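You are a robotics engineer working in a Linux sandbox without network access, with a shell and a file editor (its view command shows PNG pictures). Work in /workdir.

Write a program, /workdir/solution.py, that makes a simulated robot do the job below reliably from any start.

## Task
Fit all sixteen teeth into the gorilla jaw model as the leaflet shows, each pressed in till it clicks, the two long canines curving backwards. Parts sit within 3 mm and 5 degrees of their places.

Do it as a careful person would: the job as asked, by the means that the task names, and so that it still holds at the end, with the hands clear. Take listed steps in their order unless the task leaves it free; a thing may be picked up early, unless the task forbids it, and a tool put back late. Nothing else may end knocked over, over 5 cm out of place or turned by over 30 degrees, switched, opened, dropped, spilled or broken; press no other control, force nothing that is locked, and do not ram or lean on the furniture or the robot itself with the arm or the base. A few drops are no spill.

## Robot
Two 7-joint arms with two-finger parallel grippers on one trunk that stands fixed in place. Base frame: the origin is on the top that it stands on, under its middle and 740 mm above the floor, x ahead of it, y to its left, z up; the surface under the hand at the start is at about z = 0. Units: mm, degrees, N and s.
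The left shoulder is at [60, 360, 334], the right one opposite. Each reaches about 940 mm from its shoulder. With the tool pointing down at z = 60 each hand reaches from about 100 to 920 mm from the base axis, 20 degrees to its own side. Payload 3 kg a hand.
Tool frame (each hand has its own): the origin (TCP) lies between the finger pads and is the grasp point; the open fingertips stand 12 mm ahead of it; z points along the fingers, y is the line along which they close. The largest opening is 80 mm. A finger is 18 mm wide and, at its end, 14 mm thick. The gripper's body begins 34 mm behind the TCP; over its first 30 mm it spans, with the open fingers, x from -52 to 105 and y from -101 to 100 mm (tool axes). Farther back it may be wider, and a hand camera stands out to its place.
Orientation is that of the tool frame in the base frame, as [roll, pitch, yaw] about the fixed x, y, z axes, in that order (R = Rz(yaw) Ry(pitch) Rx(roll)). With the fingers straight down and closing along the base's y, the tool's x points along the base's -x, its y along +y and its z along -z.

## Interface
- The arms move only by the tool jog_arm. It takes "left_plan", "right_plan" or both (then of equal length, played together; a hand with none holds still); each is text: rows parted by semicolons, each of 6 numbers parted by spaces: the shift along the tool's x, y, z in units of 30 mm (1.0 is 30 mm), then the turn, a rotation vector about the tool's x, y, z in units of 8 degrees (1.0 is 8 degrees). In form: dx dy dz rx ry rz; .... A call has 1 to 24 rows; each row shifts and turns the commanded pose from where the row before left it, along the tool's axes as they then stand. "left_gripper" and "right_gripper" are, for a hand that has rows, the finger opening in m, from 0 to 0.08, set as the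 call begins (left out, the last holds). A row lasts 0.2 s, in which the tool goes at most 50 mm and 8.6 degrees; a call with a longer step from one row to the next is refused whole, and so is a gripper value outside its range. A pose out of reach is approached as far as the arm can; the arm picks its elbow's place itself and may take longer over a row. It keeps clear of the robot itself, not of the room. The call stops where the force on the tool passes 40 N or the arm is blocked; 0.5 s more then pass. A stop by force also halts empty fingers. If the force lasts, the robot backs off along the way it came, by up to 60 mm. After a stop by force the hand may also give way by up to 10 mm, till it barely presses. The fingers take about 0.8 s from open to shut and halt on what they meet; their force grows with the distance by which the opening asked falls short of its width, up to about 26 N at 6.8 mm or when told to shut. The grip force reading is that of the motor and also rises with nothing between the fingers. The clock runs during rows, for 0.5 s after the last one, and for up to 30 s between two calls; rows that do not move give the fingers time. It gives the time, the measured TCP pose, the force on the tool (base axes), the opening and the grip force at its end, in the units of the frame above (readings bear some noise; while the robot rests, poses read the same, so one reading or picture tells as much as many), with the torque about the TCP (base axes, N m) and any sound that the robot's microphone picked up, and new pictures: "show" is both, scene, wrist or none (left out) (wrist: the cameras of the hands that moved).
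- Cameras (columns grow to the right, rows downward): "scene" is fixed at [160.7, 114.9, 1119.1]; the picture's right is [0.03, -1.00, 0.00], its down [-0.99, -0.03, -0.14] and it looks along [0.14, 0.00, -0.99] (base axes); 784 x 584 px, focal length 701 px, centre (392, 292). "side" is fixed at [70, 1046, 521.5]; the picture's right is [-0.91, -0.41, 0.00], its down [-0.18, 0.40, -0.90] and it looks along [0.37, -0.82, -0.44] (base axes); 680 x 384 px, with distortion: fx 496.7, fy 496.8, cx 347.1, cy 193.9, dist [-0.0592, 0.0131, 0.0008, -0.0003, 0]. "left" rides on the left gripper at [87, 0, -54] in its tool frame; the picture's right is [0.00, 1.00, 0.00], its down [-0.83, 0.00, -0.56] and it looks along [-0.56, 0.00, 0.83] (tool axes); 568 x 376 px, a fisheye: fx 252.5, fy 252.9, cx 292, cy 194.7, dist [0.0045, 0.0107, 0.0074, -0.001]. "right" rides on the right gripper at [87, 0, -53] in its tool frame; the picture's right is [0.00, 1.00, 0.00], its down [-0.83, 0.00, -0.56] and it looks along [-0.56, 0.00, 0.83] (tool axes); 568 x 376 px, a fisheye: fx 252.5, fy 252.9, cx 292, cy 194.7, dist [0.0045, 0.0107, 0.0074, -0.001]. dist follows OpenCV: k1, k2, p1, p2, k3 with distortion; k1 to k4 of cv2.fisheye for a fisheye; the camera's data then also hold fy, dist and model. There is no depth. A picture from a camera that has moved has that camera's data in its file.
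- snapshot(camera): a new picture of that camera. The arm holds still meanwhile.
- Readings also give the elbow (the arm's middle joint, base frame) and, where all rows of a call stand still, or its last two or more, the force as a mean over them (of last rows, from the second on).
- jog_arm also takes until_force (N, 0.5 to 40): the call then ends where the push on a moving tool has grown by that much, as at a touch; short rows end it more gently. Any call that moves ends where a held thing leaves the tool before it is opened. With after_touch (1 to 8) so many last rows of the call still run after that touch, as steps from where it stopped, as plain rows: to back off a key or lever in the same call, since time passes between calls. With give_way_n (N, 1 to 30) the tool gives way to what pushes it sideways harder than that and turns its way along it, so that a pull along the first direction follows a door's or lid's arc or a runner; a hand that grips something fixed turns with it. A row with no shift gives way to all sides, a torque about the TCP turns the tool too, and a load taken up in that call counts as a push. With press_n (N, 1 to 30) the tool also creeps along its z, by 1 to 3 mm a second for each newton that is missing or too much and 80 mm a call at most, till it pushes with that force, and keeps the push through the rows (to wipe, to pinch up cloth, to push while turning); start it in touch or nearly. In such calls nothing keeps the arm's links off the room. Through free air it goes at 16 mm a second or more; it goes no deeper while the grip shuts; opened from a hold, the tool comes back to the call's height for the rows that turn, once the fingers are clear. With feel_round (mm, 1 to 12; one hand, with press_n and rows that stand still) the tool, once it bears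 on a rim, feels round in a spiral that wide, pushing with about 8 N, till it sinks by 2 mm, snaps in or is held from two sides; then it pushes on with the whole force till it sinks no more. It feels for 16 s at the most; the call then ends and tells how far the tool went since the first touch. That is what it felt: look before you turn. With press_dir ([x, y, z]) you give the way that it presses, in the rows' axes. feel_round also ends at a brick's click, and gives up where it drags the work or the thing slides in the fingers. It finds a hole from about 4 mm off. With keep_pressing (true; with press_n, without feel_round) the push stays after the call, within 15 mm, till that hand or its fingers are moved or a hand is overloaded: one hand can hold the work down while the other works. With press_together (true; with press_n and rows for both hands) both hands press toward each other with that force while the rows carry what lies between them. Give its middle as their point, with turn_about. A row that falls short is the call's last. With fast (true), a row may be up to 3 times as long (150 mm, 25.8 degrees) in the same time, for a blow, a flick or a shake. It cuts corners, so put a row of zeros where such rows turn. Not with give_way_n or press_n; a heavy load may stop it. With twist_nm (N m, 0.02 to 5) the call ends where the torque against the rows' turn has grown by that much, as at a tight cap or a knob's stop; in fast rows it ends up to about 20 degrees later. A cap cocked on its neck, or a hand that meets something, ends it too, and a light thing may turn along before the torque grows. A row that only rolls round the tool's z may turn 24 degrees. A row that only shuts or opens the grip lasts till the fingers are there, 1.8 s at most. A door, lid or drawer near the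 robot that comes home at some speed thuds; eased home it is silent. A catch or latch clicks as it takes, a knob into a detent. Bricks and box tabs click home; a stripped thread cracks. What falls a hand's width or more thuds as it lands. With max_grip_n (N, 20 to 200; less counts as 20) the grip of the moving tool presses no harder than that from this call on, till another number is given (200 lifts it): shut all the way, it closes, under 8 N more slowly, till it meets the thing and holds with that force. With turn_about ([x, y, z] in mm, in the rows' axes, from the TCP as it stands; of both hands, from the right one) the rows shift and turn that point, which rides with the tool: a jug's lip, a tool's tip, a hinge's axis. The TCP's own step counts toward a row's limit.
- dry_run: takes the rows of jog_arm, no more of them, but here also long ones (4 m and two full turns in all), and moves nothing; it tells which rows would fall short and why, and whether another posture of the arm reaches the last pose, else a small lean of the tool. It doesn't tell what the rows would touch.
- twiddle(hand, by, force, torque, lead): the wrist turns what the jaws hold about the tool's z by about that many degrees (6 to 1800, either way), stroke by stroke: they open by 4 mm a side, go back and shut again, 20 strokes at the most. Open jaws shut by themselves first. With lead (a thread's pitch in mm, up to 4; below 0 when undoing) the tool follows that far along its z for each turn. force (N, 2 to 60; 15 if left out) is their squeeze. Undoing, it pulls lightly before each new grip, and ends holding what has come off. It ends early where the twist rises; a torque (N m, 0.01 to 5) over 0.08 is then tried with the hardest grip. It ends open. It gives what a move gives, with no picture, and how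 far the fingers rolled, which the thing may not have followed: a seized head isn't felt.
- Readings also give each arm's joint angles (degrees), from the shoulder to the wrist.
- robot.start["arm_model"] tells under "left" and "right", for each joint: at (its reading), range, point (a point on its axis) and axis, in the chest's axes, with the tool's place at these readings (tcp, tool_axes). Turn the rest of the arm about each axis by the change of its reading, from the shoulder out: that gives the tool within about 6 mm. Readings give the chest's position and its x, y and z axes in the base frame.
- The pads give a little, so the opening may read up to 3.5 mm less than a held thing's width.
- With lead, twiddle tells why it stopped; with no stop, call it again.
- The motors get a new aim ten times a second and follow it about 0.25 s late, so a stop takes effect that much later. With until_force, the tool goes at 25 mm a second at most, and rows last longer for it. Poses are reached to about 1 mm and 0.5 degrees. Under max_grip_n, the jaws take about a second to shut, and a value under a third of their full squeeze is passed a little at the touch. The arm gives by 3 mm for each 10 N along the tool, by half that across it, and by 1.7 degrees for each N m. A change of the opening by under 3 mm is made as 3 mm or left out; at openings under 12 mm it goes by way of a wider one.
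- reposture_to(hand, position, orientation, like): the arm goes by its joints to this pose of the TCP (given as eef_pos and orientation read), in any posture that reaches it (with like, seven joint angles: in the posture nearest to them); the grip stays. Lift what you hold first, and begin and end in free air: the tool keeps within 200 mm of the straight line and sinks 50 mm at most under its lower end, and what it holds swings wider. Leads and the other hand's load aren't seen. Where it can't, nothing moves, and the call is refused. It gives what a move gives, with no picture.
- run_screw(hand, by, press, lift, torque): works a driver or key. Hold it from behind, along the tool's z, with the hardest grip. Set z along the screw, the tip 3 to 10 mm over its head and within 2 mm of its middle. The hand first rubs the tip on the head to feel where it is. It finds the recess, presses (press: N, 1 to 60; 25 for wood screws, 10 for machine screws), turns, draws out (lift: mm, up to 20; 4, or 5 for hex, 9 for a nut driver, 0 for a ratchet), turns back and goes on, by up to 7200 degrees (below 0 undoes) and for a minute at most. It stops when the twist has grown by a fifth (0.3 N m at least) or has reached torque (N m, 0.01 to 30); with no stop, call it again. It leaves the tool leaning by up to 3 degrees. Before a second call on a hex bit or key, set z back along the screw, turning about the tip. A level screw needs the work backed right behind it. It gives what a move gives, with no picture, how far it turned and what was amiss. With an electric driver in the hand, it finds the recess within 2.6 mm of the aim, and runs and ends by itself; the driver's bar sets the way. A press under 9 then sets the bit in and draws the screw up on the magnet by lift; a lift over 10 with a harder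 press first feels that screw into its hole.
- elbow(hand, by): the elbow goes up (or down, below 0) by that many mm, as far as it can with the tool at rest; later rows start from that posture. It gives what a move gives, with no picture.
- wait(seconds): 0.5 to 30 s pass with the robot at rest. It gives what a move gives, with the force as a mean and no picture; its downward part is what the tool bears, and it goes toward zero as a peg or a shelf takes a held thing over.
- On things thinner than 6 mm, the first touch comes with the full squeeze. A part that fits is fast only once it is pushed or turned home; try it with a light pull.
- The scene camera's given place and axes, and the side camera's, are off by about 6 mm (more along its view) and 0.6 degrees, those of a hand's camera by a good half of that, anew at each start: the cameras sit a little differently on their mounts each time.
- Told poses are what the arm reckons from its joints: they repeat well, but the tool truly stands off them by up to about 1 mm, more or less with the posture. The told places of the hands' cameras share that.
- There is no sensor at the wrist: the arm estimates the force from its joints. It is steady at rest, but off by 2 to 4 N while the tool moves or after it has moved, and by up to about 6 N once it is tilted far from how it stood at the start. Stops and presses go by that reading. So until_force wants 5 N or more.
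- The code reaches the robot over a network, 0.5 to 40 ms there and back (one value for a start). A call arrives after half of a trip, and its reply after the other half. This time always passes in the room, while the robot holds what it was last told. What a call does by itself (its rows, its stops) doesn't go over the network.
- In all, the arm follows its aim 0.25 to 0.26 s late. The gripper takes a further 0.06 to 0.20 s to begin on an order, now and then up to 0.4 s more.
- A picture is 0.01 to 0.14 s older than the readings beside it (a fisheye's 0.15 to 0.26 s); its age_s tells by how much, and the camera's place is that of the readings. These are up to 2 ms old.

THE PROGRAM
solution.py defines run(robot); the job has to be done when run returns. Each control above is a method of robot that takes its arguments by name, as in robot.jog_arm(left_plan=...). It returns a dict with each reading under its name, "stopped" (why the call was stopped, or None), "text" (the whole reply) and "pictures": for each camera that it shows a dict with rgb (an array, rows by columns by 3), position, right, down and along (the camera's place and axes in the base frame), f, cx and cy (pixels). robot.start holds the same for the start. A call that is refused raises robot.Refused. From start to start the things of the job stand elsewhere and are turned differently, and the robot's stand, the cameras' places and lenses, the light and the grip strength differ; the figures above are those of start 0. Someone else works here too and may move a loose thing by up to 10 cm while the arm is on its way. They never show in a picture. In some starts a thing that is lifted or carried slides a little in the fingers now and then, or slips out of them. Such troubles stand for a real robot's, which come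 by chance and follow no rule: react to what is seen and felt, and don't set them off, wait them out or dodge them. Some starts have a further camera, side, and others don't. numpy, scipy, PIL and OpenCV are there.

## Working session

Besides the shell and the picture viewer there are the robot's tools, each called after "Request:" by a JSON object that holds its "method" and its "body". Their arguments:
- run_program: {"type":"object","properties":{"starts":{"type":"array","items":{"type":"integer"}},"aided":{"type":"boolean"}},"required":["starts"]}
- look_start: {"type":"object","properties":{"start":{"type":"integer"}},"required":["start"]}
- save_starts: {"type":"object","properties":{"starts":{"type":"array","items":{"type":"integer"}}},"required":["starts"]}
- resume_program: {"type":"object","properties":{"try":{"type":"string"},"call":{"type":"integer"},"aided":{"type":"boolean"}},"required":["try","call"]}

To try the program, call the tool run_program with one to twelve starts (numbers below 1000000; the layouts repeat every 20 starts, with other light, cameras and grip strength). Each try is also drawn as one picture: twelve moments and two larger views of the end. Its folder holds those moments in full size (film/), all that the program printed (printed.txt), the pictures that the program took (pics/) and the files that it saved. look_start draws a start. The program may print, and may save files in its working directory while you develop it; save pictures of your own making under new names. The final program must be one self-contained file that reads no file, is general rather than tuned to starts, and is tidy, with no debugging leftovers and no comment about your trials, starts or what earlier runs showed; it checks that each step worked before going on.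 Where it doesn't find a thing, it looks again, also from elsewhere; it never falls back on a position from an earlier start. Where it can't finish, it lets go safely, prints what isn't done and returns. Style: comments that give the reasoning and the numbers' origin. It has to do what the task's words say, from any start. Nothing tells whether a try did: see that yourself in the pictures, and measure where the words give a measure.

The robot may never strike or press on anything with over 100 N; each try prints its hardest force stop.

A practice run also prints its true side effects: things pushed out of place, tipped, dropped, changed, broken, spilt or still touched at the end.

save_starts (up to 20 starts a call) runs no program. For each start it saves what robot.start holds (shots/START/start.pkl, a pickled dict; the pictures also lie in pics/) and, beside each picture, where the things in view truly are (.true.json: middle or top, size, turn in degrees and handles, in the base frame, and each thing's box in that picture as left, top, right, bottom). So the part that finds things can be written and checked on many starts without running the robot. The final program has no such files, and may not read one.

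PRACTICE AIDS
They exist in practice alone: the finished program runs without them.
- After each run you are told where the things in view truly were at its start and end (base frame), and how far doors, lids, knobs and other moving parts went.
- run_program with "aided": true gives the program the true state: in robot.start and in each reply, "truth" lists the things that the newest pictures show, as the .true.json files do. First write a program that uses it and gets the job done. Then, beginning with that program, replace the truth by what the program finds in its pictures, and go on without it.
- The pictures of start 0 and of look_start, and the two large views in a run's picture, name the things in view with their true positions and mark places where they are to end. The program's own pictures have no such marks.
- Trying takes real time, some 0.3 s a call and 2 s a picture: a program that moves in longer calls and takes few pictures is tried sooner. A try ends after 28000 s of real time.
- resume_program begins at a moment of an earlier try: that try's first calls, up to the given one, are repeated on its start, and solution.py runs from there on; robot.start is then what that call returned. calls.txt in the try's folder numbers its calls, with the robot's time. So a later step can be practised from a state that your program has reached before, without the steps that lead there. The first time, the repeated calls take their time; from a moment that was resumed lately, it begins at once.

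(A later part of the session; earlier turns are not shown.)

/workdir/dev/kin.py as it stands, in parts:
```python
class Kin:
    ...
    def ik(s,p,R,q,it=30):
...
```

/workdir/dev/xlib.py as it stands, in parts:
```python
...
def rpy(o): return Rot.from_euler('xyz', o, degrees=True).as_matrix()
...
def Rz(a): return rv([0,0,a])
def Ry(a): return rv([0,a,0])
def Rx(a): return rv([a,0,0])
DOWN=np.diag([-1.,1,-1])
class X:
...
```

View /workdir/start0/pics/000_scene.png

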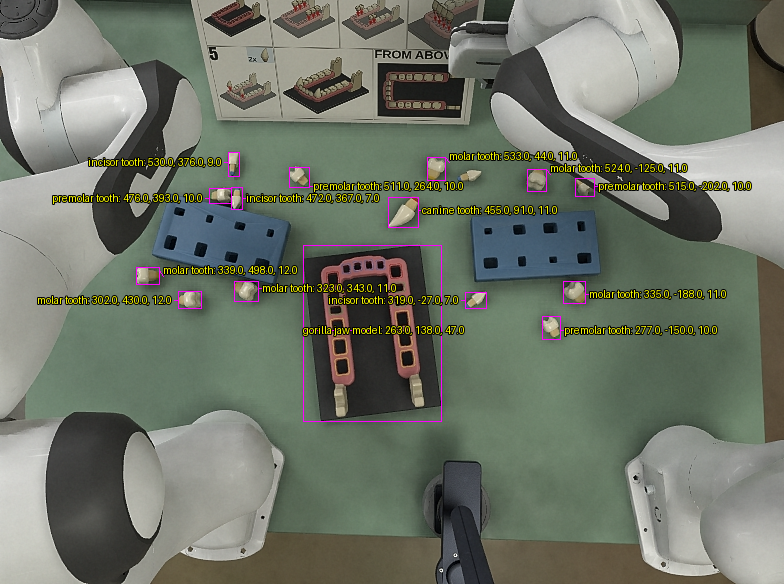

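```bash
cd /workdir/dev; cat cal1.py; cat shape.py; python -c "
import pickle;print(pickle.load(open('cal003.pkl','rb')))"; cat e3.py; cat ../shots/5/pics/000_scene.true.json | head -c 3000
```

```text
from geo import *
from scipy.optimize import least_squares
from scipy import ndimage as ndi
L=pickle.load(open('../runs/003_start0/log.pkl','rb'))
cams=[Cam(d['pic']) for d in L]
P=dict(X=50,yc=-82,yp1=-56,yp2=-33,ym1=-6,ym2=25,ym3=56,xi1=9,xi2=27,yi1=-97,yi2=-95,zj=48,
  mx=8.5,my=11,px=8,py=6,cx=8.3,cy=9.6,ix=5,iy=6.3,zr=27,gx=50,gy=52,rx=100,ry=50,rg=0.7,bx=95,by=130,zb=10,boy=0,
  jx=264,jy=139,ja=99,lx=402,ly=383.7,la=78.5,Rx=410,Ry=-120,Ra=95,c0=0.2,c1=0.9,c2=2.5,c3=0.2,c4=-0.2,c5=0.2)
K=list(P); x=np.array([P[k] for k in K],float)
def rect(cx,cy,hx,hy,z,n=3,fr=.5):
    u=np.linspace(-fr,fr,n); o=np.ones(n)
    p=np.vstack([np.c_[hx*o,u*hy],np.c_[-hx*o,u*hy],np.c_[u*hx,hy*o],np.c_[u*hx,-hy*o]])
    N=np.repeat([[1,0,0],[-1,0,0],[0,1,0],[0,-1,0.]],n,0)
    return np.c_[p+[cx,cy],z+0*p[:,0]],N
def model(x):
    p=dict(zip(K,x)); out=[]
    S={t:(p[t+'x'],p[t+'y']) for t in 'mpci'}
    so=[(s*p['X'],p[k],k[1]) for s in(-1,1) for k in('yc','yp1','yp2','ym1','ym2','ym3')]+[(s*p['xi%d'%i],p['yi%d'%i],'i') for s in(-1,1) for i in(1,2)]
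    def add(PN,R,t,ch): out.append((PN[0]@R.T+t,PN[1]@R.T,np.tile(ch,(len(PN[0]),1))))
    for a,b,t in so: add(rect(a,b,*S[t],p['zj']),Rz(p['ja']),[p['jx'],p['jy'],0],[1,0,0])
    add(rect(0,p['boy'],p['bx'],p['by'],p['zb'],12,.9),Rz(p['ja']),[p['jx'],p['jy'],0],[0,1,0])
    for n,pat in(('l','ipip'+'McCm'.replace('McCm','MCmm')),('R','PMCI'+'MIPM')):
        R=Rz(p[n+'a']); t=[p[n+'x'],p[n+'y'],0]
        for i,c in enumerate(pat):
            hx,hy=S[c.lower()]
            if c.isupper(): hx,hy=hy,hx
            add(rect((i%4-1.5)*p['gx'],(i//4-.5)*p['gy'],hx+p['rg'],hy+p['rg'],p['zr']),R,t,[0,.5,.5])
        add(rect(0,0,p['rx'],p['ry'],p['zr'],10,.9),R,t,[.5,.5,-1])
    return [np.vstack(a) for a in zip(*out)]
def meas(c,W,N,ch,rng):
    uv=c.proj(W); T=np.cross([0,0,1],N); t=c.proj(W+.1*T)-uv; sc=np.linalg.norm(c.proj(W+.1*N)-uv,axis=1)*10
    n=np.c_[t[:,1],-t[:,0]]; n/=np.linalg.norm(n,axis=1)[:,None]; n*=np.sign(((c.proj(W+.1*N)-uv)*n).sum(1))[:,None]
    s=np.arange(-rng-1,rng+1.01,.25); q=(uv[:,None]+s[:,None]*n[:,None]).astype(np.float32)
    pr=(cv2.remap(c.f32,q[...,0],q[...,1],cv2.INTER_CUBIC)*ch[:,None]).sum(-1)
    g=ndi.gaussian_filter1d(pr,2,axis=1,order=1)[:,4:-4]*4; s=s[4:-4]; k=g.argmax(1); i=np.arange(len(k)); kk=np.clip(k,1,len(s)-2)
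    a,b,d=g[i,kk-1],g[i,kk],g[i,kk+1]; off=s[kk]+.25*np.clip(.5*(a-d)/(a-2*b+d-1e-9),-1,1)
    out=ch[:,1]+ch[:,0]*0
    outer=(ch[:,1]==1)|(ch[:,2]==-1)
    ok=(k==kk)&(b>7)&(uv[:,0]>20)&(uv[:,0]<548)&(uv[:,1]>8)&(uv[:,1]<255)&(sc>.9)&(np.hypot(*(uv-c.c).T)<262)&(~outer|(((c.p-W)*N).sum(1)<0))
    return ok,uv+off[:,None]*n,n
for c in cams: c.f32=c.rgb.astype(np.float32)
use=range(len(cams)); V=np.zeros((len(cams),6))
for it,rng in enumerate((6,5,4,3,2,2,2,2)):
    W,N,ch=model(x); M=[]
    for i in use:
        cams[i].set(x[-6:]+V[i]); M.append(meas(cams[i],W,N,ch,rng))
    free=np.array([it>=2 or k[0] in'jlR' or k in('zj','zr') or (k[0]=='c' and k[1].isdigit()) for k in K])
    def one(i,W,cc):
        ok,q,n=M[i]; cams[i].set(cc); return ((cams[i].proj(W[ok])-q[ok])*n[ok]).sum(1)
    # Schur-free plain Gauss-Newton with per-view corrections under a prior
    nf=free.sum(); idx=np.flatnonzero(free)
    for sub in range(3):
        W=model(x)[0]; dW=[model(x+1e-3*np.eye(len(x))[j])[0] for j in idx]
        H=np.zeros((nf+6*len(cams),)*2); g=np.zeros(len(H)); rs=[]
        for i in use:
            cc=x[-6:]+V[i]; r=one(i,W,cc); rs.append(r)
            if len(r)==0: continue
            J=[(one(i,w,cc+1e-3*np.eye(len(x))[j][-6:])-r)/1e-3 for j,w in zip(idx,dW)]; J=np.array(J+J[-6:]).T
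            w=1/(1+(r/(0.15*rng))**2)/0.5**2; ii=np.r_[np.arange(nf),nf+6*i+np.arange(6)]
            H[np.ix_(ii,ii)]+=J.T@(J*w[:,None]); g[ii]+=J.T@(w*r)
        pw=np.tile([1/.4**2]*3+[1/.06**2]*3,len(cams)); H[nf:,nf:]+=np.diag(pw); g[nf:]+=pw*V.ravel(); H[:nf,:nf]+=np.eye(nf)*1e-3
        d=-np.linalg.solve(H,g); x[idx]+=d[:nf]; V+=d[nf:].reshape(-1,6)
    r=np.concatenate(rs); print(it,len(r),np.median(abs(r)))
print({k:round(v,2) for k,v in zip(K,x.tolist())}); print(V.std(0)); print(V[:14])
pickle.dump((dict(zip(K,x)),V),open('cal003.pkl','wb'))
W=model(x)[0]; ims=[]
for i in (0,1,2,8):
    c=cams[i]; c.set(x[-6:]+V[i]); im=cv2.resize(c.rgb,None,fx=1.7,fy=1.7,interpolation=cv2.INTER_CUBIC)
    for u,ok in zip((c.proj(W)+.5)*1.7-.5,M[i][0]): cv2.circle(im,(int(round(u[0])),int(round(u[1]))),1,(0,255,0) if ok else (255,0,0),-1)
    ims.append(im)
save('../v/a.png',tile(ims,2))
from geo import *
from scipy import ndimage as ndi
import sys
L=pickle.load(open('../runs/003_start0/log.pkl','rb')); CP,V0=pickle.load(open('cal003.pkl','rb'))
corr=np.array([CP['c%d'%i] for i in range(6)])
A=np.radians(np.arange(0,360,11.25))
def ring(z,hx,hy,e=2.,oy=0,ox=0,A=A):
    c,s=np.cos(A),np.sin(A); r=(abs(c)**e+abs(s)**e)**(-1/e)
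    return np.c_[ox+hx*r*c,oy+hy*r*s,z+0*c]
# rows: z,hx,hy,e,oy
S=dict(
 m=dict(root=[[0,8,10.5,5,0],[-6,8,10.5,5,0],[-13,6,8.5,5,0],[-17,4,6.5,5,0]],crown=[[0,11.5,13,3.2,0],[3,12.6,14.1,3.2,0],[6,13,14.5,3.2,0],[9,12.8,14.3,3.2,0],[12,11.5,13,3.2,0]],cusp=[[10,6.5,7,6,7],[14,4.3,4.6,6,7],[16.2,2.2,2.4,6,7],[17,.6,.6,6,7]]),
 p=dict(root=[[0,7.5,5.5,5,0],[-6,7.5,5.5,5,0],[-13,5.5,4,5,0],[-17,4,2.3,5,0]],crown=[[0,10.3,9.3,2.8,0],[3,11.2,10.2,2.8,0],[6,11.5,10.5,2.8,0],[9,11.3,10,2.8,0],[13,10,8,2.8,0]],cusp=[[11,5.5,8,5.3,0],[16,3.3,4.5,5.3,0],[19,1.3,1.5,5.3,0],[20,.4,.4,5.3,0]]),
 i=dict(root=[[0,4.5,5.5,5,0],[-6,4.5,5.5,5,0],[-13,3.5,4,5,0],[-18,2,2.3,5,0]],crown=[[0,7.5,8,3,0],[3,7.8,8.3,3,0],[7,8,8.5,3,0],[11,8,6.5,3,0],[15,7.8,4.4,3,0],[19,7.6,2.2,3,0],[22,7.3,.6,3,0]],cusp=[]),
 c=dict(root=[[0,7.5,9,5,0],[-7,7.5,9,5,0],[-16,5.3,7,5,0],[-20,4,5.3,5,0]],crown=[[0,11.5,12.5,2.4,0],[4,11.8,12.8,2.4,0],[9,12,13,2.4,0],[15,10.3,11,2.4,.8],[22,8,9,2.4,2],[29,6,6.5,2.4,3.7],[36,3.6,4,2.4,6],[41,1.8,2,2.4,7.8],[44,.5,.5,2.4,9]],cusp=[]))
def parts(k,s):
    r=[ring(*x) for x in s['root']]; c=[ring(*x) for x in s['crown']]
    out=[(3,np.vstack(r[2:])),(2,np.vstack(r[:3]))]
    if k=='c': out+=[(1,np.vstack(c[:4]))]+[(1,np.vstack(c[i:i+2])) for i in range(3,len(c)-1)]
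    else: out.append((1,np.vstack(c)))
    if len(s['cusp']):
        for sx in(-1,1):
            for sy in((-1,1) if k=='m' else (1,)):
                out.append((1,np.vstack([ring(z,hx,hy,2,oy*sy,ox*sx,A[::2]) for z,hx,hy,ox,oy in s['cusp']])))
    return out
def contour(cam,pt,R,t,step=2.5):
    V=np.vstack([v for _,v in pt]); uv=cam.proj(V@R.T+t); eye=(cam.p-t)@R
    zt=pt[0][1][0,2]; order=[3,2,1] if eye[2]>0 else [3,1,2] if eye[2]>zt else [1,2,3]
    o=np.floor(uv.min(0))-4; sz=((uv.max(0)-o+4)*3).astype(int); lab=np.zeros(sz[::-1],np.uint8)
    st=np.cumsum([0]+[len(v) for _,v in pt]); E=[]
    for l in order:
        for j,(ll,v) in enumerate(pt):
            if ll!=l: continue
            h=cv2.convexHull(uv[st[j]:st[j+1]].astype(np.float32),returnPoints=False)[:,0]+st[j]
            cv2.fillConvexPoly(lab,np.round((uv[h]-o)*48).astype(np.int32),l,8,4)
            h2=np.roll(h,-1); d=uv[h2]-uv[h]; ln=np.linalg.norm(d,axis=1); cs=np.cumsum(ln); s=np.arange(step/2,cs[-1],step); i=np.searchsorted(cs,s)
            f=1-(cs[i]-s)/ln[i]; E.append((h[i],h2[i],f,np.c_[d[i,1],-d[i,0]]/ln[i,None],np.full(len(i),l)))
    a,b,f,n,l=[np.concatenate(x) for x in zip(*E)]; q=uv[a]+f[:,None]*(uv[b]-uv[a])
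    at=lambda q: lab[tuple(np.round((q-o)*3).astype(int).T[::-1])]
    li,lo=at(q-.8*n),at(q+.5*n); lo2=at(q+2*n); rank=np.array([-1]+[order.index(x) for x in(1,2,3)])
    ok=(li==l)&(rank[lo]<rank[l])&(lo2!=l)
    return a[ok],b[ok],f[ok],n[ok],l[ok],lo[ok],q[ok],lab,o
def meas(c,uv,n,rng):
    s=np.arange(-rng-2,rng+2.01,.25); q=(uv[:,None]+s[:,None]*n[:,None]).astype(np.float32)
    pr=cv2.remap(c.f32,q[...,0],q[...,1],cv2.INTER_CUBIC); m=pr.mean(-1,keepdims=True); pr=np.concatenate([m,2.5*(pr-m)],-1)
    g=np.linalg.norm(ndi.gaussian_filter1d(pr,2.5,axis=1,order=1),axis=-1)[:,8:-8]*4; s=s[8:-8]; k=g.argmax(1); i=np.arange(len(k)); kk=np.clip(k,1,len(s)-2)
    a,b,d=g[i,kk-1],g[i,kk],g[i,kk+1]; off=s[kk]+.25*np.clip(.5*(a-d)/(a-2*b+d-1e-9),-1,1)
    return (k==kk)&(b>8),uv+off[:,None]*n
INST=dict(c=[('can',[468,590,11],96,(90,270))],m=[('mol70',[339,498,12],70,(0,)),('mol66',[533,44,11],66,(90,))],i=[('inc94',[530,376,9],94,(0,)),('inc86',[319,-27,7],86,(90,))],p=[('pre',[511,264,10],78,(0,))])
res={}
for k in sys.argv[1]:
    s={a:np.array(b,float) for a,b in S[k].items()}; views=[]; poses=[]
    for tag,cen,tilt,rolls in INST[k]:
        cs=[Cam(d['pic'],corr+V0[i]) for i,d in enumerate(L) if d['tag']==tag]
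        for c in cs:
            c.f32=c.rgb.astype(np.float32); f=cv2.GaussianBlur(c.f32,(0,0),.8); t=f.sum(-1)+1
            rg=(f[...,0]-f[...,1])/t; yb=(f[...,0]+f[...,1]-2*f[...,2])/t
            c.lab=np.where(rg>-.01,np.where(yb>.22,2,1),0)
        pt=parts(k,s); mid=np.array([0,0,(s['root'][-1,0]+max(v[:,2].max() for _,v in pt))/2]); best=[]
        for hd in range(0,360,4):
            for ro in rolls:
                R=Rz(hd)@Rx(tilt)@Rz(ro); t=cen-R@mid; sc=0
                for c in cs[::2]:
                    *_,lab,o=contour(c,pt,R,t); lab=lab[::3,::3]; o=o.astype(int); im=c.lab[o[1]:o[1]+lab.shape[0],o[0]:o[0]+lab.shape[1]]
                    if im.shape==lab.shape: sc+=((im==lab)&(lab>0)).sum()
                best.append((sc,hd,ro))
        _,hd,ro=max(best); R=Rz(hd)@Rx(tilt)@Rz(ro); print(tag,hd,ro); poses.append([R,cen-R@mid])
        views+=[(c,len(poses)-1) for c in cs]
    # free shape directions
    B=[]
    def unit(name,idx):
        d={a:np.zeros_like(b) for a,b in s.items()}; d[name][idx]=1; B.append(d)
    unit('root',(slice(0,2),1)); unit('root',(slice(0,2),2)); unit('root',(1,0)); unit('root',(slice(None),3))
    for i in(2,3):
        for j in range(3): unit('root',(i,j))
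    for i in range(len(s['crown'])):
        for j in(1,2)+((4,) if k=='c' and i>1 else ()): unit('crown',(i,j))
    unit('crown',(slice(None),3)); unit('crown',(-1,0))
    if k in'ic': unit('crown',(2,0))
    if len(s['cusp']):
        for i in range(3): unit('cusp',(i,1)); unit('cusp',(i,2))
        unit('cusp',(slice(2,4),0)); unit('cusp',(slice(None),3))
        if k=='m': unit('cusp',(slice(None),4))
    W=np.zeros((len(views),3)); acc=np.zeros(len(B))
    for it,rng in enumerate((6,5,4,3,3,3,2,2,2,1.5,1.5,1.5,1.5,1.5)):
        pt=parts(k,s); V=np.vstack([v for _,v in pt]); dV=[np.vstack([v for _,v in parts(k,{a:s[a]+1e-3*d[a] for a in s})]) for d in B]
        nb=len(B); N=nb+6*len(poses)+3*len(views); H=np.zeros((N,N)); g=np.zeros(N); rs=[]
        for vi,(c,pi) in enumerate(views):
            R,t=poses[pi]; t=t+W[vi]; a,b,f,n,l,lo,q,_,_=contour(c,pt,R,t); ok,m=meas(c,q,n,rng); a,b,f,n,m=a[ok],b[ok],f[ok],n[ok],m[ok]
            F=lambda V,R,t: ((c.proj((V[a]+f[:,None]*(V[b]-V[a]))@R.T+t)-m)*n).sum(1)
            r=F(V,R,t); rs.append(r); J=[F(v,R,t) for v in dV]+[F(V,R,t+1e-3*e) for e in np.eye(3)]+[F(V,rv(1e-3*e)@R,t) for e in np.eye(3)]; J=((np.array(J+J[nb:nb+3])-r)/1e-3).T
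            ii=np.r_[np.arange(nb),nb+6*pi+np.arange(6),nb+6*len(poses)+3*vi+np.arange(3)]; w=1/(1+(r/(.25*rng))**2)/.5**2
            H[np.ix_(ii,ii)]+=J.T@(J*w[:,None]); g[ii]+=J.T@(w*r)
        j=np.arange(N-W.size,N); H[j,j]+=1/.5**2; g[j]+=W.ravel()/.5**2; j=np.arange(nb); H[j,j]+=1e5 if it<3 else 2.; g[j]+=acc*1.; H+=np.eye(N)*.01
        d=-np.linalg.solve(H,g); acc+=d[:nb]
        for x,bb in zip(d,B):
            for a in s: s[a]+=x*bb[a]
        for pi,p in enumerate(poses): e=d[nb+6*pi:nb+6*pi+6]; p[1]=p[1]+e[:3]; p[0]=rv(e[3:])@p[0]
        W+=d[N-W.size:].reshape(-1,3)
    r=np.concatenate(rs); print(k,'res',np.median(abs(r)),len(r),W.std(0))
    for a in s: print(a,s[a].round(2).tolist())
    pt=parts(k,s); V=np.vstack([v for _,v in pt]); print('size',V.max(0)-V.min(0))
    for R,t in poses: print('POSE',k,t.round(1).tolist(),Rot.from_matrix(R).as_euler('ZXZ',degrees=True).round(1).tolist())
    for R,t in poses: print('centre',t+R@(V.max(0)+V.min(0))/2,'up in tooth',R[2],'tilt',np.degrees(np.arccos(R[2,2])),'neck z',t[2],'lowest',(V@R.T+t)[:,2].min())
    ims=[]
    for vi,(c,pi) in enumerate(views):
        R,t=poses[pi]; a,b,f,n,l,lo,q,_,_=contour(c,pt,R,t+W[vi]); m=q.mean(0); sc=280/(np.ptp(q,axis=0).max()+6)
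        im=cv2.warpAffine(c.rgb,np.array([[sc,0,160-sc*m[0]],[0,sc,160-sc*m[1]]]),(320,320),flags=cv2.INTER_CUBIC)
        for u in (q-m)*sc+160: cv2.circle(im,(int(round(u[0])),int(round(u[1]))),1,(255,0,255),-1)
        ims.append(im)
    res[k]=ims; pickle.dump(s,open(f'shape_{k}.pkl','wb'))
save('../v/a.png',tile([im for k in res for im in res[k][::2]],6))
({'X': np.float64(50.11516658895748), 'yc': np.float64(-81.78566680411288), 'yp1': np.float64(-55.8150458819441), 'yp2': np.float64(-33.2341685426348), 'ym1': np.float64(-6.727626881220643), 'ym2': np.float64(23.801081634090213), 'ym3': np.float64(54.34808629768256), 'xi1': np.float64(8.998728546525419), 'xi2': np.float64(26.942200943727553), 'yi1': np.float64(-96.90549023281329), 'yi2': np.float64(-94.9164749892711), 'zj': np.float64(49.26037202365836), 'mx': np.float64(8.277781703477649), 'my': np.float64(10.799185310855288), 'px': np.float64(7.756401306433086), 'py': np.float64(5.777879911106755), 'cx': np.float64(7.747800369905969), 'cy': np.float64(9.250242143180758), 'ix': np.float64(4.775871322164932), 'iy': np.float64(5.765749498199241), 'zr': np.float64(27.633204013301206), 'gx': np.float64(50.01918661303843), 'gy': np.float64(51.83714353284932), 'rx': np.float64(98.68882314682328), 'ry': np.float64(50.90926342119479), 'rg': np.float64(0.6310662578891724), 'bx': np.float64(94.64902766568467), 'by': np.float64(129.61947119889786), 'zb': np.float64(9.880009332159398), 'boy': np.float64(2.3392174725864834), 'jx': np.float64(266.16668568365816), 'jy': np.float64(139.05873326512634), 'ja': np.float64(99.02399444023892), 'lx': np.float64(402.40302033853015), 'ly': np.float64(383.72106992253896), 'la': np.float64(78.5027482199109), 'Rx': np.float64(410.00080397699014), 'Ry': np.float64(-120.22339056574118), 'Ra':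 np.float64(95.10066813111663), 'c0': np.float64(0.21444879048655988), 'c1': np.float64(1.010315735570001), 'c2': np.float64(2.349750105386825), 'c3': np.float64(0.2119978457126396), 'c4': np.float64(-0.1740524161632012), 'c5': np.float64(0.21798275452254734)}, array([[-1.29446655e-01,  8.17316588e-01, -7.41369495e-01,
        -1.65765803e-02,  1.34166837e-02, -2.42130679e-03],
       [-3.45173644e-01, -6.42938840e-02,  8.48630447e-01,
        -1.16906041e-02, -2.36795947e-02, -2.35477564e-02],
       [-8.33421251e-03, -4.19749975e-01, -1.38847804e-01,
         4.93914808e-02,  1.95826999e-02, -3.45183409e-02],
       [ 2.00978733e-01, -1.59711620e-01, -1.33014801e+00,
         2.10224593e-02,  8.68117938e-03,  1.61515708e-02],
       [ 5.41911436e-01,  9.37216343e-01, -1.12446955e+00,
        -3.49321831e-02,  3.64115735e-02,  8.93627117e-03],
       [ 2.89328081e-01, -6.65866086e-01,  2.36801111e-01,
         6.50080357e-02,  2.22657081e-02,  2.47867533e-02],
       [-8.19657217e-01, -2.12608851e-01, -1.18661838e-01,
         1.78301089e-02, -3.34418795e-02,  9.63594274e-03],
       [ 3.31983537e-02, -9.46218103e-01,  6.04433306e-01,
         5.71435921e-02,  2.01677298e-02,  3.64533735e-02],
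       [-1.81321308e-01, -8.67049247e-01,  8.56023121e-01,
         4.32016603e-02,  1.04568365e-02, -4.70242352e-02],
       [ 6.00580984e-02,  2.01325945e-01,  5.70012741e-01,
        -7.22004977e-02,  1.16277798e-02,  1.31651431e-02],
       [ 0.00000000e+00,  0.00000000e+00,  0.00000000e+00,
         0.00000000e+00,  0.00000000e+00,  0.00000000e+00],
       [ 0.00000000e+00,  0.00000000e+00,  0.00000000e+00,
         0.00000000e+00,  0.00000000e+00,  0.00000000e+00],
       [ 0.00000000e+00,  0.00000000e+00,  0.00000000e+00,
         0.00000000e+00,  0.00000000e+00,  0.00000000e+00],
       [ 1.40133893e-01,  1.29065927e-01,  1.77072189e-01,
        -3.64243566e-03,  1.56977559e-02, -8.61995152e-03],
       [ 8.75656908e-03, -1.16897992e-01,  2.93590784e-02,
         4.22662777e-03,  1.80242828e-03,  5.89855445e-03],
       [-6.53451333e-02,  4.94514897e-01, -9.69387046e-02,
        -1.39615914e-02, -4.63653430e-03, -3.03208978e-02],
       [ 0.00000000e+00,  0.00000000e+00,  0.00000000e+00,
         0.00000000e+00,  0.00000000e+00,  0.00000000e+00],
       [ 0.00000000e+00,  0.00000000e+00,  0.00000000e+00,
         0.00000000e+00,  0.00000000e+00,  0.00000000e+00],
       [ 0.00000000e+00,  0.00000000e+00,  0.00000000e+00,
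         0.00000000e+00,  0.00000000e+00,  0.00000000e+00],
       [ 0.00000000e+00,  0.00000000e+00,  0.00000000e+00,
         0.00000000e+00,  0.00000000e+00,  0.00000000e+00],
       [ 1.98592588e-01,  9.64542493e-01, -3.74156855e-01,
        -4.64553532e-02,  2.04099289e-02,  2.66538443e-02],
       [ 2.44289950e-02, -1.24917707e-01,  1.81419673e-02,
         5.66961183e-03,  6.72015222e-04, -2.91008377e-03],
       [ 0.00000000e+00,  0.00000000e+00,  0.00000000e+00,
         0.00000000e+00,  0.00000000e+00,  0.00000000e+00],
       [ 5.03269966e-02, -1.72289792e-02,  8.09371160e-02,
         2.27484859e-03,  7.69385056e-03,  1.71148837e-03],
       [ 4.73287574e-01, -6.23432689e-01, -2.90442297e-01,
         4.73943469e-02,  7.78421714e-04,  1.80339089e-02],
       [-6.30581192e-03, -9.17295685e-03, -4.03280602e-03,
        -4.76453380e-04, -3.52494726e-03,  3.99238440e-03],
       [-4.09473969e-01,  5.23993219e-01, -5.85855039e-01,
        -4.45605890e-02, -6.12308845e-02, -4.01377492e-02],
       [-3.18827375e-01, -2.83362678e-01, -9.86025161e-01,
         2.51250025e-02, -7.08747145e-02,  4.04116684e-03],
       [-6.30059780e-01,  1.58565089e-02, -8.79881775e-01,
         1.09643509e-02, -4.57415091e-02, -9.37379700e-03],
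       [ 0.00000000e+00,  0.00000000e+00,  0.00000000e+00,
         0.00000000e+00,  0.00000000e+00,  0.00000000e+00],
       [ 2.24432833e-01,  7.49289253e-01,  1.65613816e+00,
        -1.03299594e-01,  4.73842949e-03,  2.28216543e-02],
       [ 6.43943149e-01,  3.84154610e-01, -1.07119546e+00,
        -1.49590031e-02,  6.16978902e-02,  3.48810996e-02],
       [-7.63339584e-01, -8.17100731e-01,  3.48542368e-01,
         1.82455709e-02, -4.99235530e-02, -4.28788292e-02],
       [-8.15784436e-01,  1.47987084e-01,  1.55699452e+00,
        -2.67483587e-02, -1.11315196e-01, -4.06038704e-03],
       [ 0.00000000e+00,  0.00000000e+00,  0.00000000e+00,
         0.00000000e+00,  0.00000000e+00,  0.00000000e+00],
       [ 2.65540158e-01,  2.34503280e-01,  3.44788030e-01,
        -7.11824922e-03,  2.71983209e-02, -1.31839100e-02],
       [-4.09228333e-01,  1.40187118e+00, -4.42132179e-01,
        -3.87965415e-02, -2.70398629e-02, -5.50529141e-02],
       [ 7.11726172e-01,  9.49943148e-02,  1.26402437e+00,
        -3.52611715e-02,  8.14266104e-02,  2.12823999e-02],
       [ 0.00000000e+00,  0.00000000e+00,  0.00000000e+00,
         0.00000000e+00,  0.00000000e+00,  0.00000000e+00],
       [ 0.00000000e+00,  0.00000000e+00,  0.00000000e+00,
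         0.00000000e+00,  0.00000000e+00,  0.00000000e+00],
       [ 4.15511245e-01, -4.56453804e-01, -9.03799386e-01,
         4.68611524e-02,  4.71900434e-02,  6.05496335e-03],
       [-8.49155641e-01, -3.00664783e-01,  1.17525443e+00,
         1.07539232e-02, -8.10610063e-02, -1.25662284e-02],
       [-8.40008959e-02, -7.99386078e-01,  2.65750372e-01,
         4.45271679e-02, -1.60376983e-02, -3.72431086e-02],
       [-2.31422488e-02, -1.55998852e-01,  9.86591647e-03,
         7.82126930e-03, -1.82914945e-03, -1.00136014e-02],
       [ 0.00000000e+00,  0.00000000e+00,  0.00000000e+00,
         0.00000000e+00,  0.00000000e+00,  0.00000000e+00],
       [ 0.00000000e+00,  0.00000000e+00,  0.00000000e+00,
         0.00000000e+00,  0.00000000e+00,  0.00000000e+00],
       [-8.74688252e-04, -4.66298350e-03, -3.20338687e-03,
         3.09024457e-03, -4.26812484e-04, -7.80584358e-04],
       [-2.83631474e-02, -5.00294398e-02, -1.43667772e-01,
         8.84299915e-03, -1.02480589e-02,  8.70275554e-04],
       [ 2.25893251e-01, -3.97144209e-01,  3.35923334e-01,
         1.86497363e-02,  3.32055818e-02,  2.00021015e-02],
       [ 0.00000000e+00,  0.00000000e+00,  0.00000000e+00,
         0.00000000e+00,  0.00000000e+00,  0.00000000e+00],
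       [ 6.10890979e-01, -4.50311728e-01,  2.31636965e-01,
         1.25106851e-02,  4.19676459e-02,  4.48652527e-02],
       [ 0.00000000e+00,  0.00000000e+00,  0.00000000e+00,
         0.00000000e+00,  0.00000000e+00,  0.00000000e+00],
       [ 7.72082183e-01,  6.44537800e-01, -7.63543388e-01,
        -1.91341094e-02,  6.30692359e-02,  5.08392127e-02],
       [ 1.84248128e-01,  4.30316158e-01,  3.44340594e-01,
        -3.49964559e-02, -8.92188442e-03,  2.78544605e-02],
       [ 9.74851740e-01, -6.30743183e-01, -3.13251924e-01,
         2.74051439e-02,  4.17955231e-02, -2.85156276e-02],
       [ 2.63486644e-01,  4.22398713e-01, -5.74902225e-01,
        -2.03338418e-02,  1.95692982e-02,  1.66114185e-02],
       [-4.78477888e-01,  9.06072346e-02,  2.30795573e-01,
        -4.06461758e-03, -2.44986079e-02,  3.54873832e-03],
       [ 1.08214829e-02,  2.09314374e-02, -1.27301112e-02,
        -7.55901275e-04,  1.07946369e-03,  1.12254851e-03],
       [ 0.00000000e+00,  0.00000000e+00,  0.00000000e+00,
         0.00000000e+00,  0.00000000e+00,  0.00000000e+00],
       [-7.23437666e-02, -4.34475890e-01, -1.67595398e-01,
         2.28204786e-02,  3.75214213e-03, -1.45315815e-02],
       [-8.41345571e-02,  1.21440681e-01,  6.10828605e-02,
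        -5.26627360e-03,  8.56514761e-03,  4.80619684e-03],
       [-8.01638863e-01,  1.80618976e-01, -1.79697712e-01,
        -1.55500902e-02, -5.04880326e-02, -7.31983300e-03]]))
def run(robot):
    x=X(robot); k={h:Kin(robot.start,h) for h in('left','right')}
    def rep(h,p,R):
        q,ok,m=k[h].ik(np.array(p,float),R,k[h].q0); print(q.round(),ok,m)
        try: x.last=robot.reposture_to(hand=h,position=list(map(float,p)),orientation=list(Rot.from_matrix(R).as_euler('xyz',degrees=True)),like=list(q))
        except robot.Refused as e: print('refused',e); return
        x.go(h,p,R)
    h='right'
    x.go('left',[450,450,300],DOWN)
    # fingertip and body reach, by touching the table
    for az,th,g in [(0,0,80),(0,0,0),(0,20,40),(0,35,40),(0,45,40),(0,55,40),(0,-20,40),(0,-30,40),(0,-40,40)]:
        R=Rz(-90)@Ry(th)@DOWN
        p=np.array([480,-420,70.]); rep(h,p+[0,0,60],R); x.go(h,p,R,grip=g)
        r=x.go(h,p-[0,0,66],R,until_force=6,mm=3); print('TOUCH',th,g,r[h+'_eef_pos'],r[h+'_contact_force'],r[h+'_moment'],r['stopped'])
        r=x.jog(h,[np.zeros(6)]*2); print('   rest',r[h+'_eef_pos'],r[h+'_contact_force'],r[h+'_moment'])
        x.go(h,p+[0,0,60],R,quiet=True)
    rep(h,[420,-30,200],DOWN); x.go(h,[420,-30,200],DOWN,grip=80)
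    for yaw in (0,90,-90):
        rep(h,[420,-30,200],Rz(yaw)@DOWN)
        rep('left',*cam_look([420,-30,230],-90,10,300)); x.snap('left','hand'); x.snap('scene','hand')
    rep(h,[420,-30,200],Rz(90)@DOWN);  x.go(h,[420,-30,200],Rz(90)@DOWN,grip=20); x.jog(h,[np.zeros(6)]*4)
    rep('left',*cam_look([420,-30,200],-90,10,190)); x.snap('left','hand')
    x.save()
{"time_s": 0.0, "things": [{"name": "gorilla jaw model", "centre": [432.0, 121.0, 47.0], "size": [190.0, 260.0, 94.0], "yaw": 94.0, "tilt": 0, "foot_top_z": [0.0, 94.0], "box": [292, 120, 464, 298]}, {"name": "molar tooth", "centre": [374.0, 328.0, 28.0], "size": [26.0, 29.0, 34.0], "yaw": -6.0, "tilt": 0, "foot_top_z": [11.0, 46.0], "box": [243, 156, 263, 176]}, {"name": "incisor tooth", "centre": [330.0, 374.0, 7.0], "size": [16.0, 17.0, 40.0], "yaw": 39.0, "tilt": 86, "foot_top_z": [-2.0, 17.0], "box": [213, 170, 225, 193]}, {"name": "canine tooth", "centre": [462.0, 269.0, 11.0], "size": [24.0, 26.0, 64.0], "yaw": 127.0, "tilt": 96, "foot_top_z": [-5.0, 27.0], "box": [299, 138, 332, 159]}, {"name": "premolar tooth", "centre": [365.0, 265.0, 10.0], "size": [23.0, 21.0, 37.0], "yaw": 127.0, "tilt": 78, "foot_top_z": [-5.0, 24.0], "box": [277, 185, 292, 207]}, {"name": "molar tooth", "centre": [519.0, 432.0, 12.0], "size": [26.0, 29.0, 34.0], "yaw": -3.0, "tilt": 70, "foot_top_z": [-7.0, 32.0], "box": [244, 72, 264, 91]}, {"name": "incisor tooth", "centre": [329.0, 529.0, 9.0], "size": [16.0, 17.0, 40.0], "yaw": -57.0, "tilt": 94, "foot_top_z": [-2.0, 19.0], "box": [138, 128, 149, 151]}, {"name": "molar tooth", "centre": [294.0, 323.0, 12.0], "size": [26.0, 29.0, 34.0], "yaw": -163.0, "tilt": 70, "foot_top_z": [-7.0, 32.0], "box": [219, 201, 242, 220]}, {"name": "premolar tooth", "centre": [405.0, 518.0, 10.0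], "size": [23.0, 21.0, 37.0], "yaw": -146.0, "tilt": 78, "foot_top_z": [-5.0, 24.0], "box": [164, 100, 182, 116]}, {"name": "molar tooth", "centre": [338.0, -263.0, 11.0], "size": [26.0, 29.0, 34.0], "yaw": 154.0, "tilt": 66, "foot_top_z": [-8.0, 30.0], "box": [549, 358, 574, 380]}, {"name": "premolar tooth", "centre": [337.0, -16.0, 10.0], "size": [23.0, 21.0, 37.0], "yaw": -87.0, "tilt": 78, "foot_top_z": [-5.0, 24.0], "box": [413, 283, 430, 304]}, {"name": "incisor tooth", "centre": [284.0, -100.0, 7.0], "size": [16.0, 17.0, 40.0], "yaw": 134.0, "tilt": 86, "foot_top_z": [-2.0, 17.0], "box": [438, 342, 464, 354]}, {"name": "molar tooth", "centre": [333.0, -206.0, 11.0], "size": [26.0, 29.0, 34.0], "yaw": -93.0, "tilt": 66, "foot_top_z": [-8.0, 30.0], "box": [513, 342, 537, 364]}, {"name": "premolar tooth", "centre": [515.0, -245.0, 10.0], "size": [23.0, 21.0, 37.0], "yaw": 155.0, "tilt": 78, "foot_top_z": [-5.0, 24.0], "box": [589, 260, 608, 282]}, {"name": "canine tooth", "centre": [434.0, -87.0, 39.0], "size": [24.0, 26.0, 64.0], "yaw": 1.0, "tilt": 0, "foot_top_z": [7.0, 71.0], "box": [483, 248, 501, 268]}, {"name": "molar tooth", "centre": [514.0, -150.0, 11.0], "size": [26.0, 29.0, 34.0], "yaw": -106.0, "tilt": 66, "foot_top_z": [-8.0, 30.0], "box": [535, 231, 556, 253]}]}
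```

```bash
cd /workdir/dev; cat > ylib.py <<'EOF'
class Y:
    "aim-tracking helper for experiments"
    def __init__(s,robot):
        s.r=robot; s.last=robot.start; s.log=[]
        s.k={h:Kin(robot.start,h) for h in('left','right')}
        s.aim={h:s.pose(h) for h in s.k}
    def pose(s,h):
        return np.array(s.last[h+'_eef_pos'],float), rpy(s.last[h+'_orientation'])
    def rep(s,h,p,R):
        q,ok,m=s.k[h].ik(np.array(p,float),R,np.array(s.last[h+'_joint angles']))
        if not ok or m<3: q,ok,m=s.k[h].ik(np.array(p,float),R,s.k[h].q0,60)
        try: s.last=s.r.reposture_to(hand=h,position=list(map(float,p)),orientation=list(Rot.from_matrix(R).as_euler('xyz',degrees=True)),like=list(q))
        except s.r.Refused as e: print('refused',e,q.round(),ok); return False
        s.aim[h]=(np.array(p,float),R); s.say(h,'rep'); return True
    def say(s,h,tag):
        p,R=s.pose(h); p1,R1=s.aim[h]; L=s.last
        print('%5.1f'%L['time_s'],h,tag,p.round(1),'err',(p-p1).round(1),Rot.from_matrix(R@R1.T).as_rotvec(degrees=True).round(1),'F',L[h+'_contact_force'],'gap',L[h+'_finger_gap'],L[h+'_gripper_force'],'STOP '+L['stopped'] if L['stopped'] else '',{k:v for k,v in L.items() if 'sound' in k or 'heard' in k})
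    def go(s,h,p1=None,R1=None,grip=None,mm=40,deg=8,wait=0,tag='go',**k):
        p,R=s.aim[h]; p1=p if p1 is None else np.array(p1,float); R1=R if R1 is None else R1
        rows=X.rows(None,p,R,p1,R1,mm,deg)+[np.zeros(6)]*wait
        for i in range(0,len(rows),24):
            a={h+'_plan':';'.join(' '.join('%.5f'%x for x in r) for r in rows[i:i+24])}
            if grip is not None: a[h+'_gripper']=grip/1000
            s.last=s.r.jog_arm(**a,**k)
            if s.last['stopped']: break
        s.aim[h]=(p1,R1); s.say(h,tag)
        if s.last['stopped'] or 'press_n' in k or 'give_way_n' in k:
            print('    TEXT',s.last['text'].replace('\n',' | ')[:900]); s.aim[h]=s.pose(h)
        return s.last
    def snap(s,c,tag=''):
        r=s.r.snapshot(camera=c); pic=r['pictures'][c]
        s.log.append(dict(cam=c,tag=tag,pic=pic,read={k:v for k,v in s.last.items() if k not in('pictures','text')},truth=r.get('truth')))
        return r
    def near(s,c,p,tag=''):
        r=s.snap(c,tag); t=r.get('truth') or []
        if isinstance(t,dict): t=t.get('things') or sum([v for v in t.values() if isinstance(v,list)],[])
        for a in t:
            if 'centre' in a and np.linalg.norm(np.array(a['centre'])-p)<35 and 'jaw' not in a['name']: print('    TRUE',tag,a['name'],a['centre'],a['yaw'],a['tilt'])
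    def save(s,name='log.pkl'):
        pickle.dump(s.log,open(name,'wb'))
EOF
cat > e4.py <<'EOF'
def run(robot):
    y=Y(robot); h='left'
    try: body(y,h)
    finally: y.save()
def body(y,h):
    y.rep('right',[450,-400,300],DOWN)
    JR=Rz(99.02); J=np.array([266.17,139.06,49.3])
    LR=Rz(78.5); Lk=np.array([402.4,383.7,27.6])
    def hole(i): return Lk+LR@[(i%4-1.5)*50,(i//4-.5)*52,0]
    def cycle(neck,Rt,axis,th,zc,hi,turn,sock,wid,zg,gaxis=0):
        neck=np.array(neck,float)
        a=Rt[:,2].copy(); a[2]=0; a/=np.linalg.norm(a); az=np.degrees(np.arctan2(-a[1],-a[0]))
        # hand on the crown side pointing at the root, block down
        R=Rz(az)@Ry(-th)@DOWN
        if R[2,0]<0: R=R@Rz(180)
        print('tool',R.round(2).tolist())
        c=neck+Rt@[0,0,zc]; p=c-R[:,2]*max(0,(17-c[2])/-R[2,2])
        y.rep(h,p-R[:,2]*30+[0,0,80],R); y.go(h,p-R[:,2]*30,R,grip=wid+16); y.near(h,c,'before')
        y.go(h,p,R,mm=10); y.near(h,c,'at')
        y.go(h,grip=0,wait=5,tag='shut'); y.near(h,c,'shut')
        y.go(h,p+[0,0,100]); y.near(h,c+[0,0,100],'lifted')
        Rin=R.T@Rt; pin=R.T@(neck-p)
        best=None
        for f in (0,180):
            R2=LR@Rz(turn+f)@Rin.T; p2=hole(hi)-R2@pin
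            q,ok,m=y.k[h].ik(p2,R2,y.k[h].q0,60); print(f,ok,m,q.round())
            if ok and (best is None or m>best[0]): best=(m,R2,p2)
        _,R2,p2=best
        y.rep(h,p2+[0,0,80],R2); y.go(h,p2+[0,0,25],R2); y.near(h,hole(hi)+[0,0,25],'over')
        y.go(h,p2+[0,0,3],R2,mm=4,until_force=8); y.near(h,hole(hi),'in')
        y.go(h,grip=wid+14,wait=3); y.near(h,hole(hi),'open')
        y.go(h,y.aim[h][0]-R2[:,2]*40); y.near(h,hole(hi),'away')
        y.go(h,y.aim[h][0]+[0,0,50])
        best=None
        for f in (0,180):
            for g in (0,180):
                Ra=LR@Rz(turn+f+(90 if gaxis==0 else 0))@DOWN; Rb=JR@Rz(g+(90 if gaxis==0 else 0))@DOWN
                qa,oka,ma=y.k[h].ik(hole(hi)+[0,0,10],Ra,y.k[h].q0,60); qb,okb,mb=y.k[h].ik(J+JR@sock+[0,0,10],Rb,y.k[h].q0,60)
                if oka and okb and (best is None or min(ma,mb)-.05*abs(qa-qb).max()>best[0]): best=(min(ma,mb)-.05*abs(qa-qb).max(),Ra,Rb)
        _,Ra,Rb=best; pa=hole(hi)+[0,0,zg]; pb=J+JR@sock+[0,0,zg]
        y.rep(h,pa+[0,0,80],Ra); y.go(h,pa+[0,0,30],Ra,grip=45); y.near(h,hole(hi),'top')
        y.go(h,pa,mm=10); y.go(h,grip=0,wait=5,tag='shut'); y.near(h,hole(hi),'shut2')
        y.go(h,pa+[0,0,120],mm=20); y.near(h,hole(hi)+[0,0,120],'lift2')
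        y.rep(h,pb+[0,0,100],Rb); y.go(h,pb+[0,0,24],Rb); y.near(h,pb+[0,0,15],'over2')
        y.go(h,pb-[0,0,6],mm=3,until_force=6); y.near(h,pb,'touch')
        for f in (8,14,20,28):
            y.go(h,wait=6,press_n=f,tag='press %d'%f); y.near(h,pb,'pressed')
        y.go(h,grip=45,wait=3); y.go(h,pb+[0,0,40]); y.near(h,pb,'done'); y.go(h,pb+[0,0,120])
    cycle([339.2,497.9,11.5],Rz(-173.4)@Rx(69.4),0,45,7,7,0,[-50.1,54.35,0],26,14)
    cycle([510,264.2,9.5],Rz(136.1)@Rx(77.9),0,45,7,1,0,[-50.1,-33.2,0],23,14)
EOF
cat xlib.py kin.py ylib.py e4.py > ../solution.py
```

```text
(no output)
```

Request:
{"method": "run_program", "body": {"starts": [0], "aided": true}}

```text
start 0: the program crashed; ended at 55 s after 54 calls; force stops 1, the hardest at 62 N; side effects: jaw premolar12 is still touched; picture: runs/005_start0/film.png
truly, at the start (base frame, mm): gorilla jaw model middle [263.0, 138.0, 47.0], turned 99.0 degrees; molar tooth middle [323.0, 343.0, 11.0], turned 59.0 degrees; incisor tooth middle [472.0, 367.0, 7.0], turned 156.0 degrees; canine tooth middle [468.0, 590.0, 11.0], turned 41.0 degrees; premolar tooth middle [476.0, 393.0, 10.0], turned 3.0 degrees; molar tooth middle [302.0, 430.0, 12.0], turned 6.0 degrees; incisor tooth middle [530.0, 376.0, 9.0], turned 90.0 degrees; molar tooth middle [339.0, 498.0, 12.0], turned -173.0 degrees; premolar tooth middle [511.0, 264.0, 10.0], turned 136.0 degrees; molar tooth middle [335.0, -188.0, 11.0], turned -134.0 degrees; premolar tooth middle [277.0, -150.0, 10.0], turned 123.0 degrees; incisor tooth middle [319.0, -27.0, 7.0], turned 150.0 degrees; molar tooth middle [524.0, -125.0, 11.0], turned -16.0 degrees; premolar tooth middle [515.0, -202.0, 10.0], turned -57.0 degrees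; canine tooth middle [455.0, 91.0, 11.0], turned 175.0 degrees; molar tooth middle [533.0, 44.0, 11.0], turned 162.0 degrees
truly, at the end (base frame, mm): gorilla jaw model middle [263.0, 138.0, 47.0], turned 99.0 degrees; molar tooth middle [323.0, 343.0, 11.0], turned 59.0 degrees; incisor tooth middle [472.0, 366.0, 7.0], turned 155.0 degrees; canine tooth middle [468.0, 590.0, 11.0], turned 41.0 degrees; premolar tooth middle [476.0, 393.0, 10.0], turned 3.0 degrees; molar tooth middle [302.0, 430.0, 12.0], turned 6.0 degrees; incisor tooth middle [530.0, 376.0, 9.0], turned 90.0 degrees; molar tooth middle [220.0, 81.0, 52.0], turned 98.0 degrees; premolar tooth middle [511.0, 265.0, 109.0], turned 136.0 degrees; molar tooth middle [335.0, -188.0, 11.0], turned -134.0 degrees; premolar tooth middle [277.0, -150.0, 10.0], turned 123.0 degrees; incisor tooth middle [319.0, -27.0, 7.0], turned 150.0 degrees; molar tooth middle [524.0, -125.0, 11.0], turned -16.0 degrees; premolar tooth middle [515.0, -202.0, 10.0], turned -57.0 degrees; canine tooth middle [455.0, 91.0, 11.0], turned 175.0 degrees; molar tooth middle [533.0, 44.0, 11.0], turned 162.0 degrees
.0, -179.8] | right_contact_force: [1.7, 0.4, -1.7] | right_mean force: [1.83, 0.56, -1.79] | right_moment: [-0.01, 0.15, -0.15] | right_finger_gap: 80.0 | right_gripper_force: 0.0 | right_joint angles: [9.0, -25.9, -14.5, 149.3, -7.4, 56.1, -0.2] | right_elbow: [-2.0, -391.0, 653.0] | left joints allow a turn about the tool's z of: [120.0, -40.0] | chest position: [-0.1, 0.0, 334.1] | chest axes: [[1.0, -0.0001, 0.0], [0.0001, 1.0, 0.0], [0.0, 0.0, 1.0]] | stops so far:
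    TRUE pressed molar tooth [220.0, 81.0, 52.0] 98.0 0
 44.7 left go [219.1  81.2  64.3] err [-0.1  0.   0. ] [0. 0. 0.] F [0.3, 0.1, 0.8] gap 44.6 0.1  {}
 46.1 left go [220.   81.2 102.9] err [-0.3  0.1 -0.4] [ 0.2 -0.2 -0.2] F [-0.7, 0.0, -0.7] gap 44.6 0.1  {}
    TRUE done molar tooth [220.0, 81.0, 52.0] 98.0 0
 47.2 left go [220.   80.7 183.5] err [-0.3 -0.4  0.2] [-0.   0.1 -0.2] F [-0.2, 0.9, -1.0] gap 44.6 0.0  {}
tool [[-0.49, -0.72, -0.49], [-0.51, 0.69, -0.51], [0.71, 0.0, -0.71]]
 49.8 left rep [533.9 289.  118.1] err [ 0.3  0.2 -0.1] [ 0.   0.1 -0.1] F [0.7, 1.8, -0.8] gap 44.6 0.1  {}
 50.7 left go [533.4 288.9  38.5] err [-0.2  0.1  0.3] [-0.1  0.1 -0. ] F [1.5, 0.9, 0.9] gap 38.4 0.1  {}
    TRUE before premolar tooth [511.0, 264.0, 10.0] 136.0 78
 52.0 left go [518.9 273.7  16.7] err [-0.   0.2 -0.3] [ 0.  0. -0.] F [1.0, 0.6, -0.1] gap 38.4 0.1  {}
    TRUE at premolar tooth [511.0, 264.0, 10.0] 136.0 78
 54.1 left shut [519.2 273.5  17.1] err [0.3 0.  0.1] [ 0.  0. -0.] F [1.4, 0.6, -0.2] gap 21.7 26.2  {}
    TRUE shut premolar tooth [511.0, 265.0, 10.0] 136.0 78
 55.2 left go [518.7 273.7 117. ] err [-0.2  0.2  0. ] [ 0.1 -0.  -0.1] F [1.0, 0.6, -0.6] gap 21.7 25.5  {}
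    TRUE lifted premolar tooth [511.0, 265.0, 109.0] 136.0 78
0 False 0.0 [-21.  31.  14. 172.  -6. -33. -17.]
180 False 0.0 [ 84.  82. -75. 132.  66.  92. 119.]
Traceback (most recent call last):
  File "solution.py", line 118, in run
    try: body(y,h)
         ~~~~^^^^^
  File "solution.py", line 165, in body
    cycle([510,264.2,9.5],Rz(136.1)@Rx(77.9),0,45,7,1,0,[-50.1,-33.2,0],23,14)
    ~~~~~^^^^^^^^^^^^^^^^^^^^^^^^^^^^^^^^^^^^^^^^^^^^^^^^^^^^^^^^^^^^^^^^^^^^^
  File "solution.py", line 143, in cycle
    _,R2,p2=best
    ^^^^^^^
TypeError: cannot unpack non-iterable NoneType object
```

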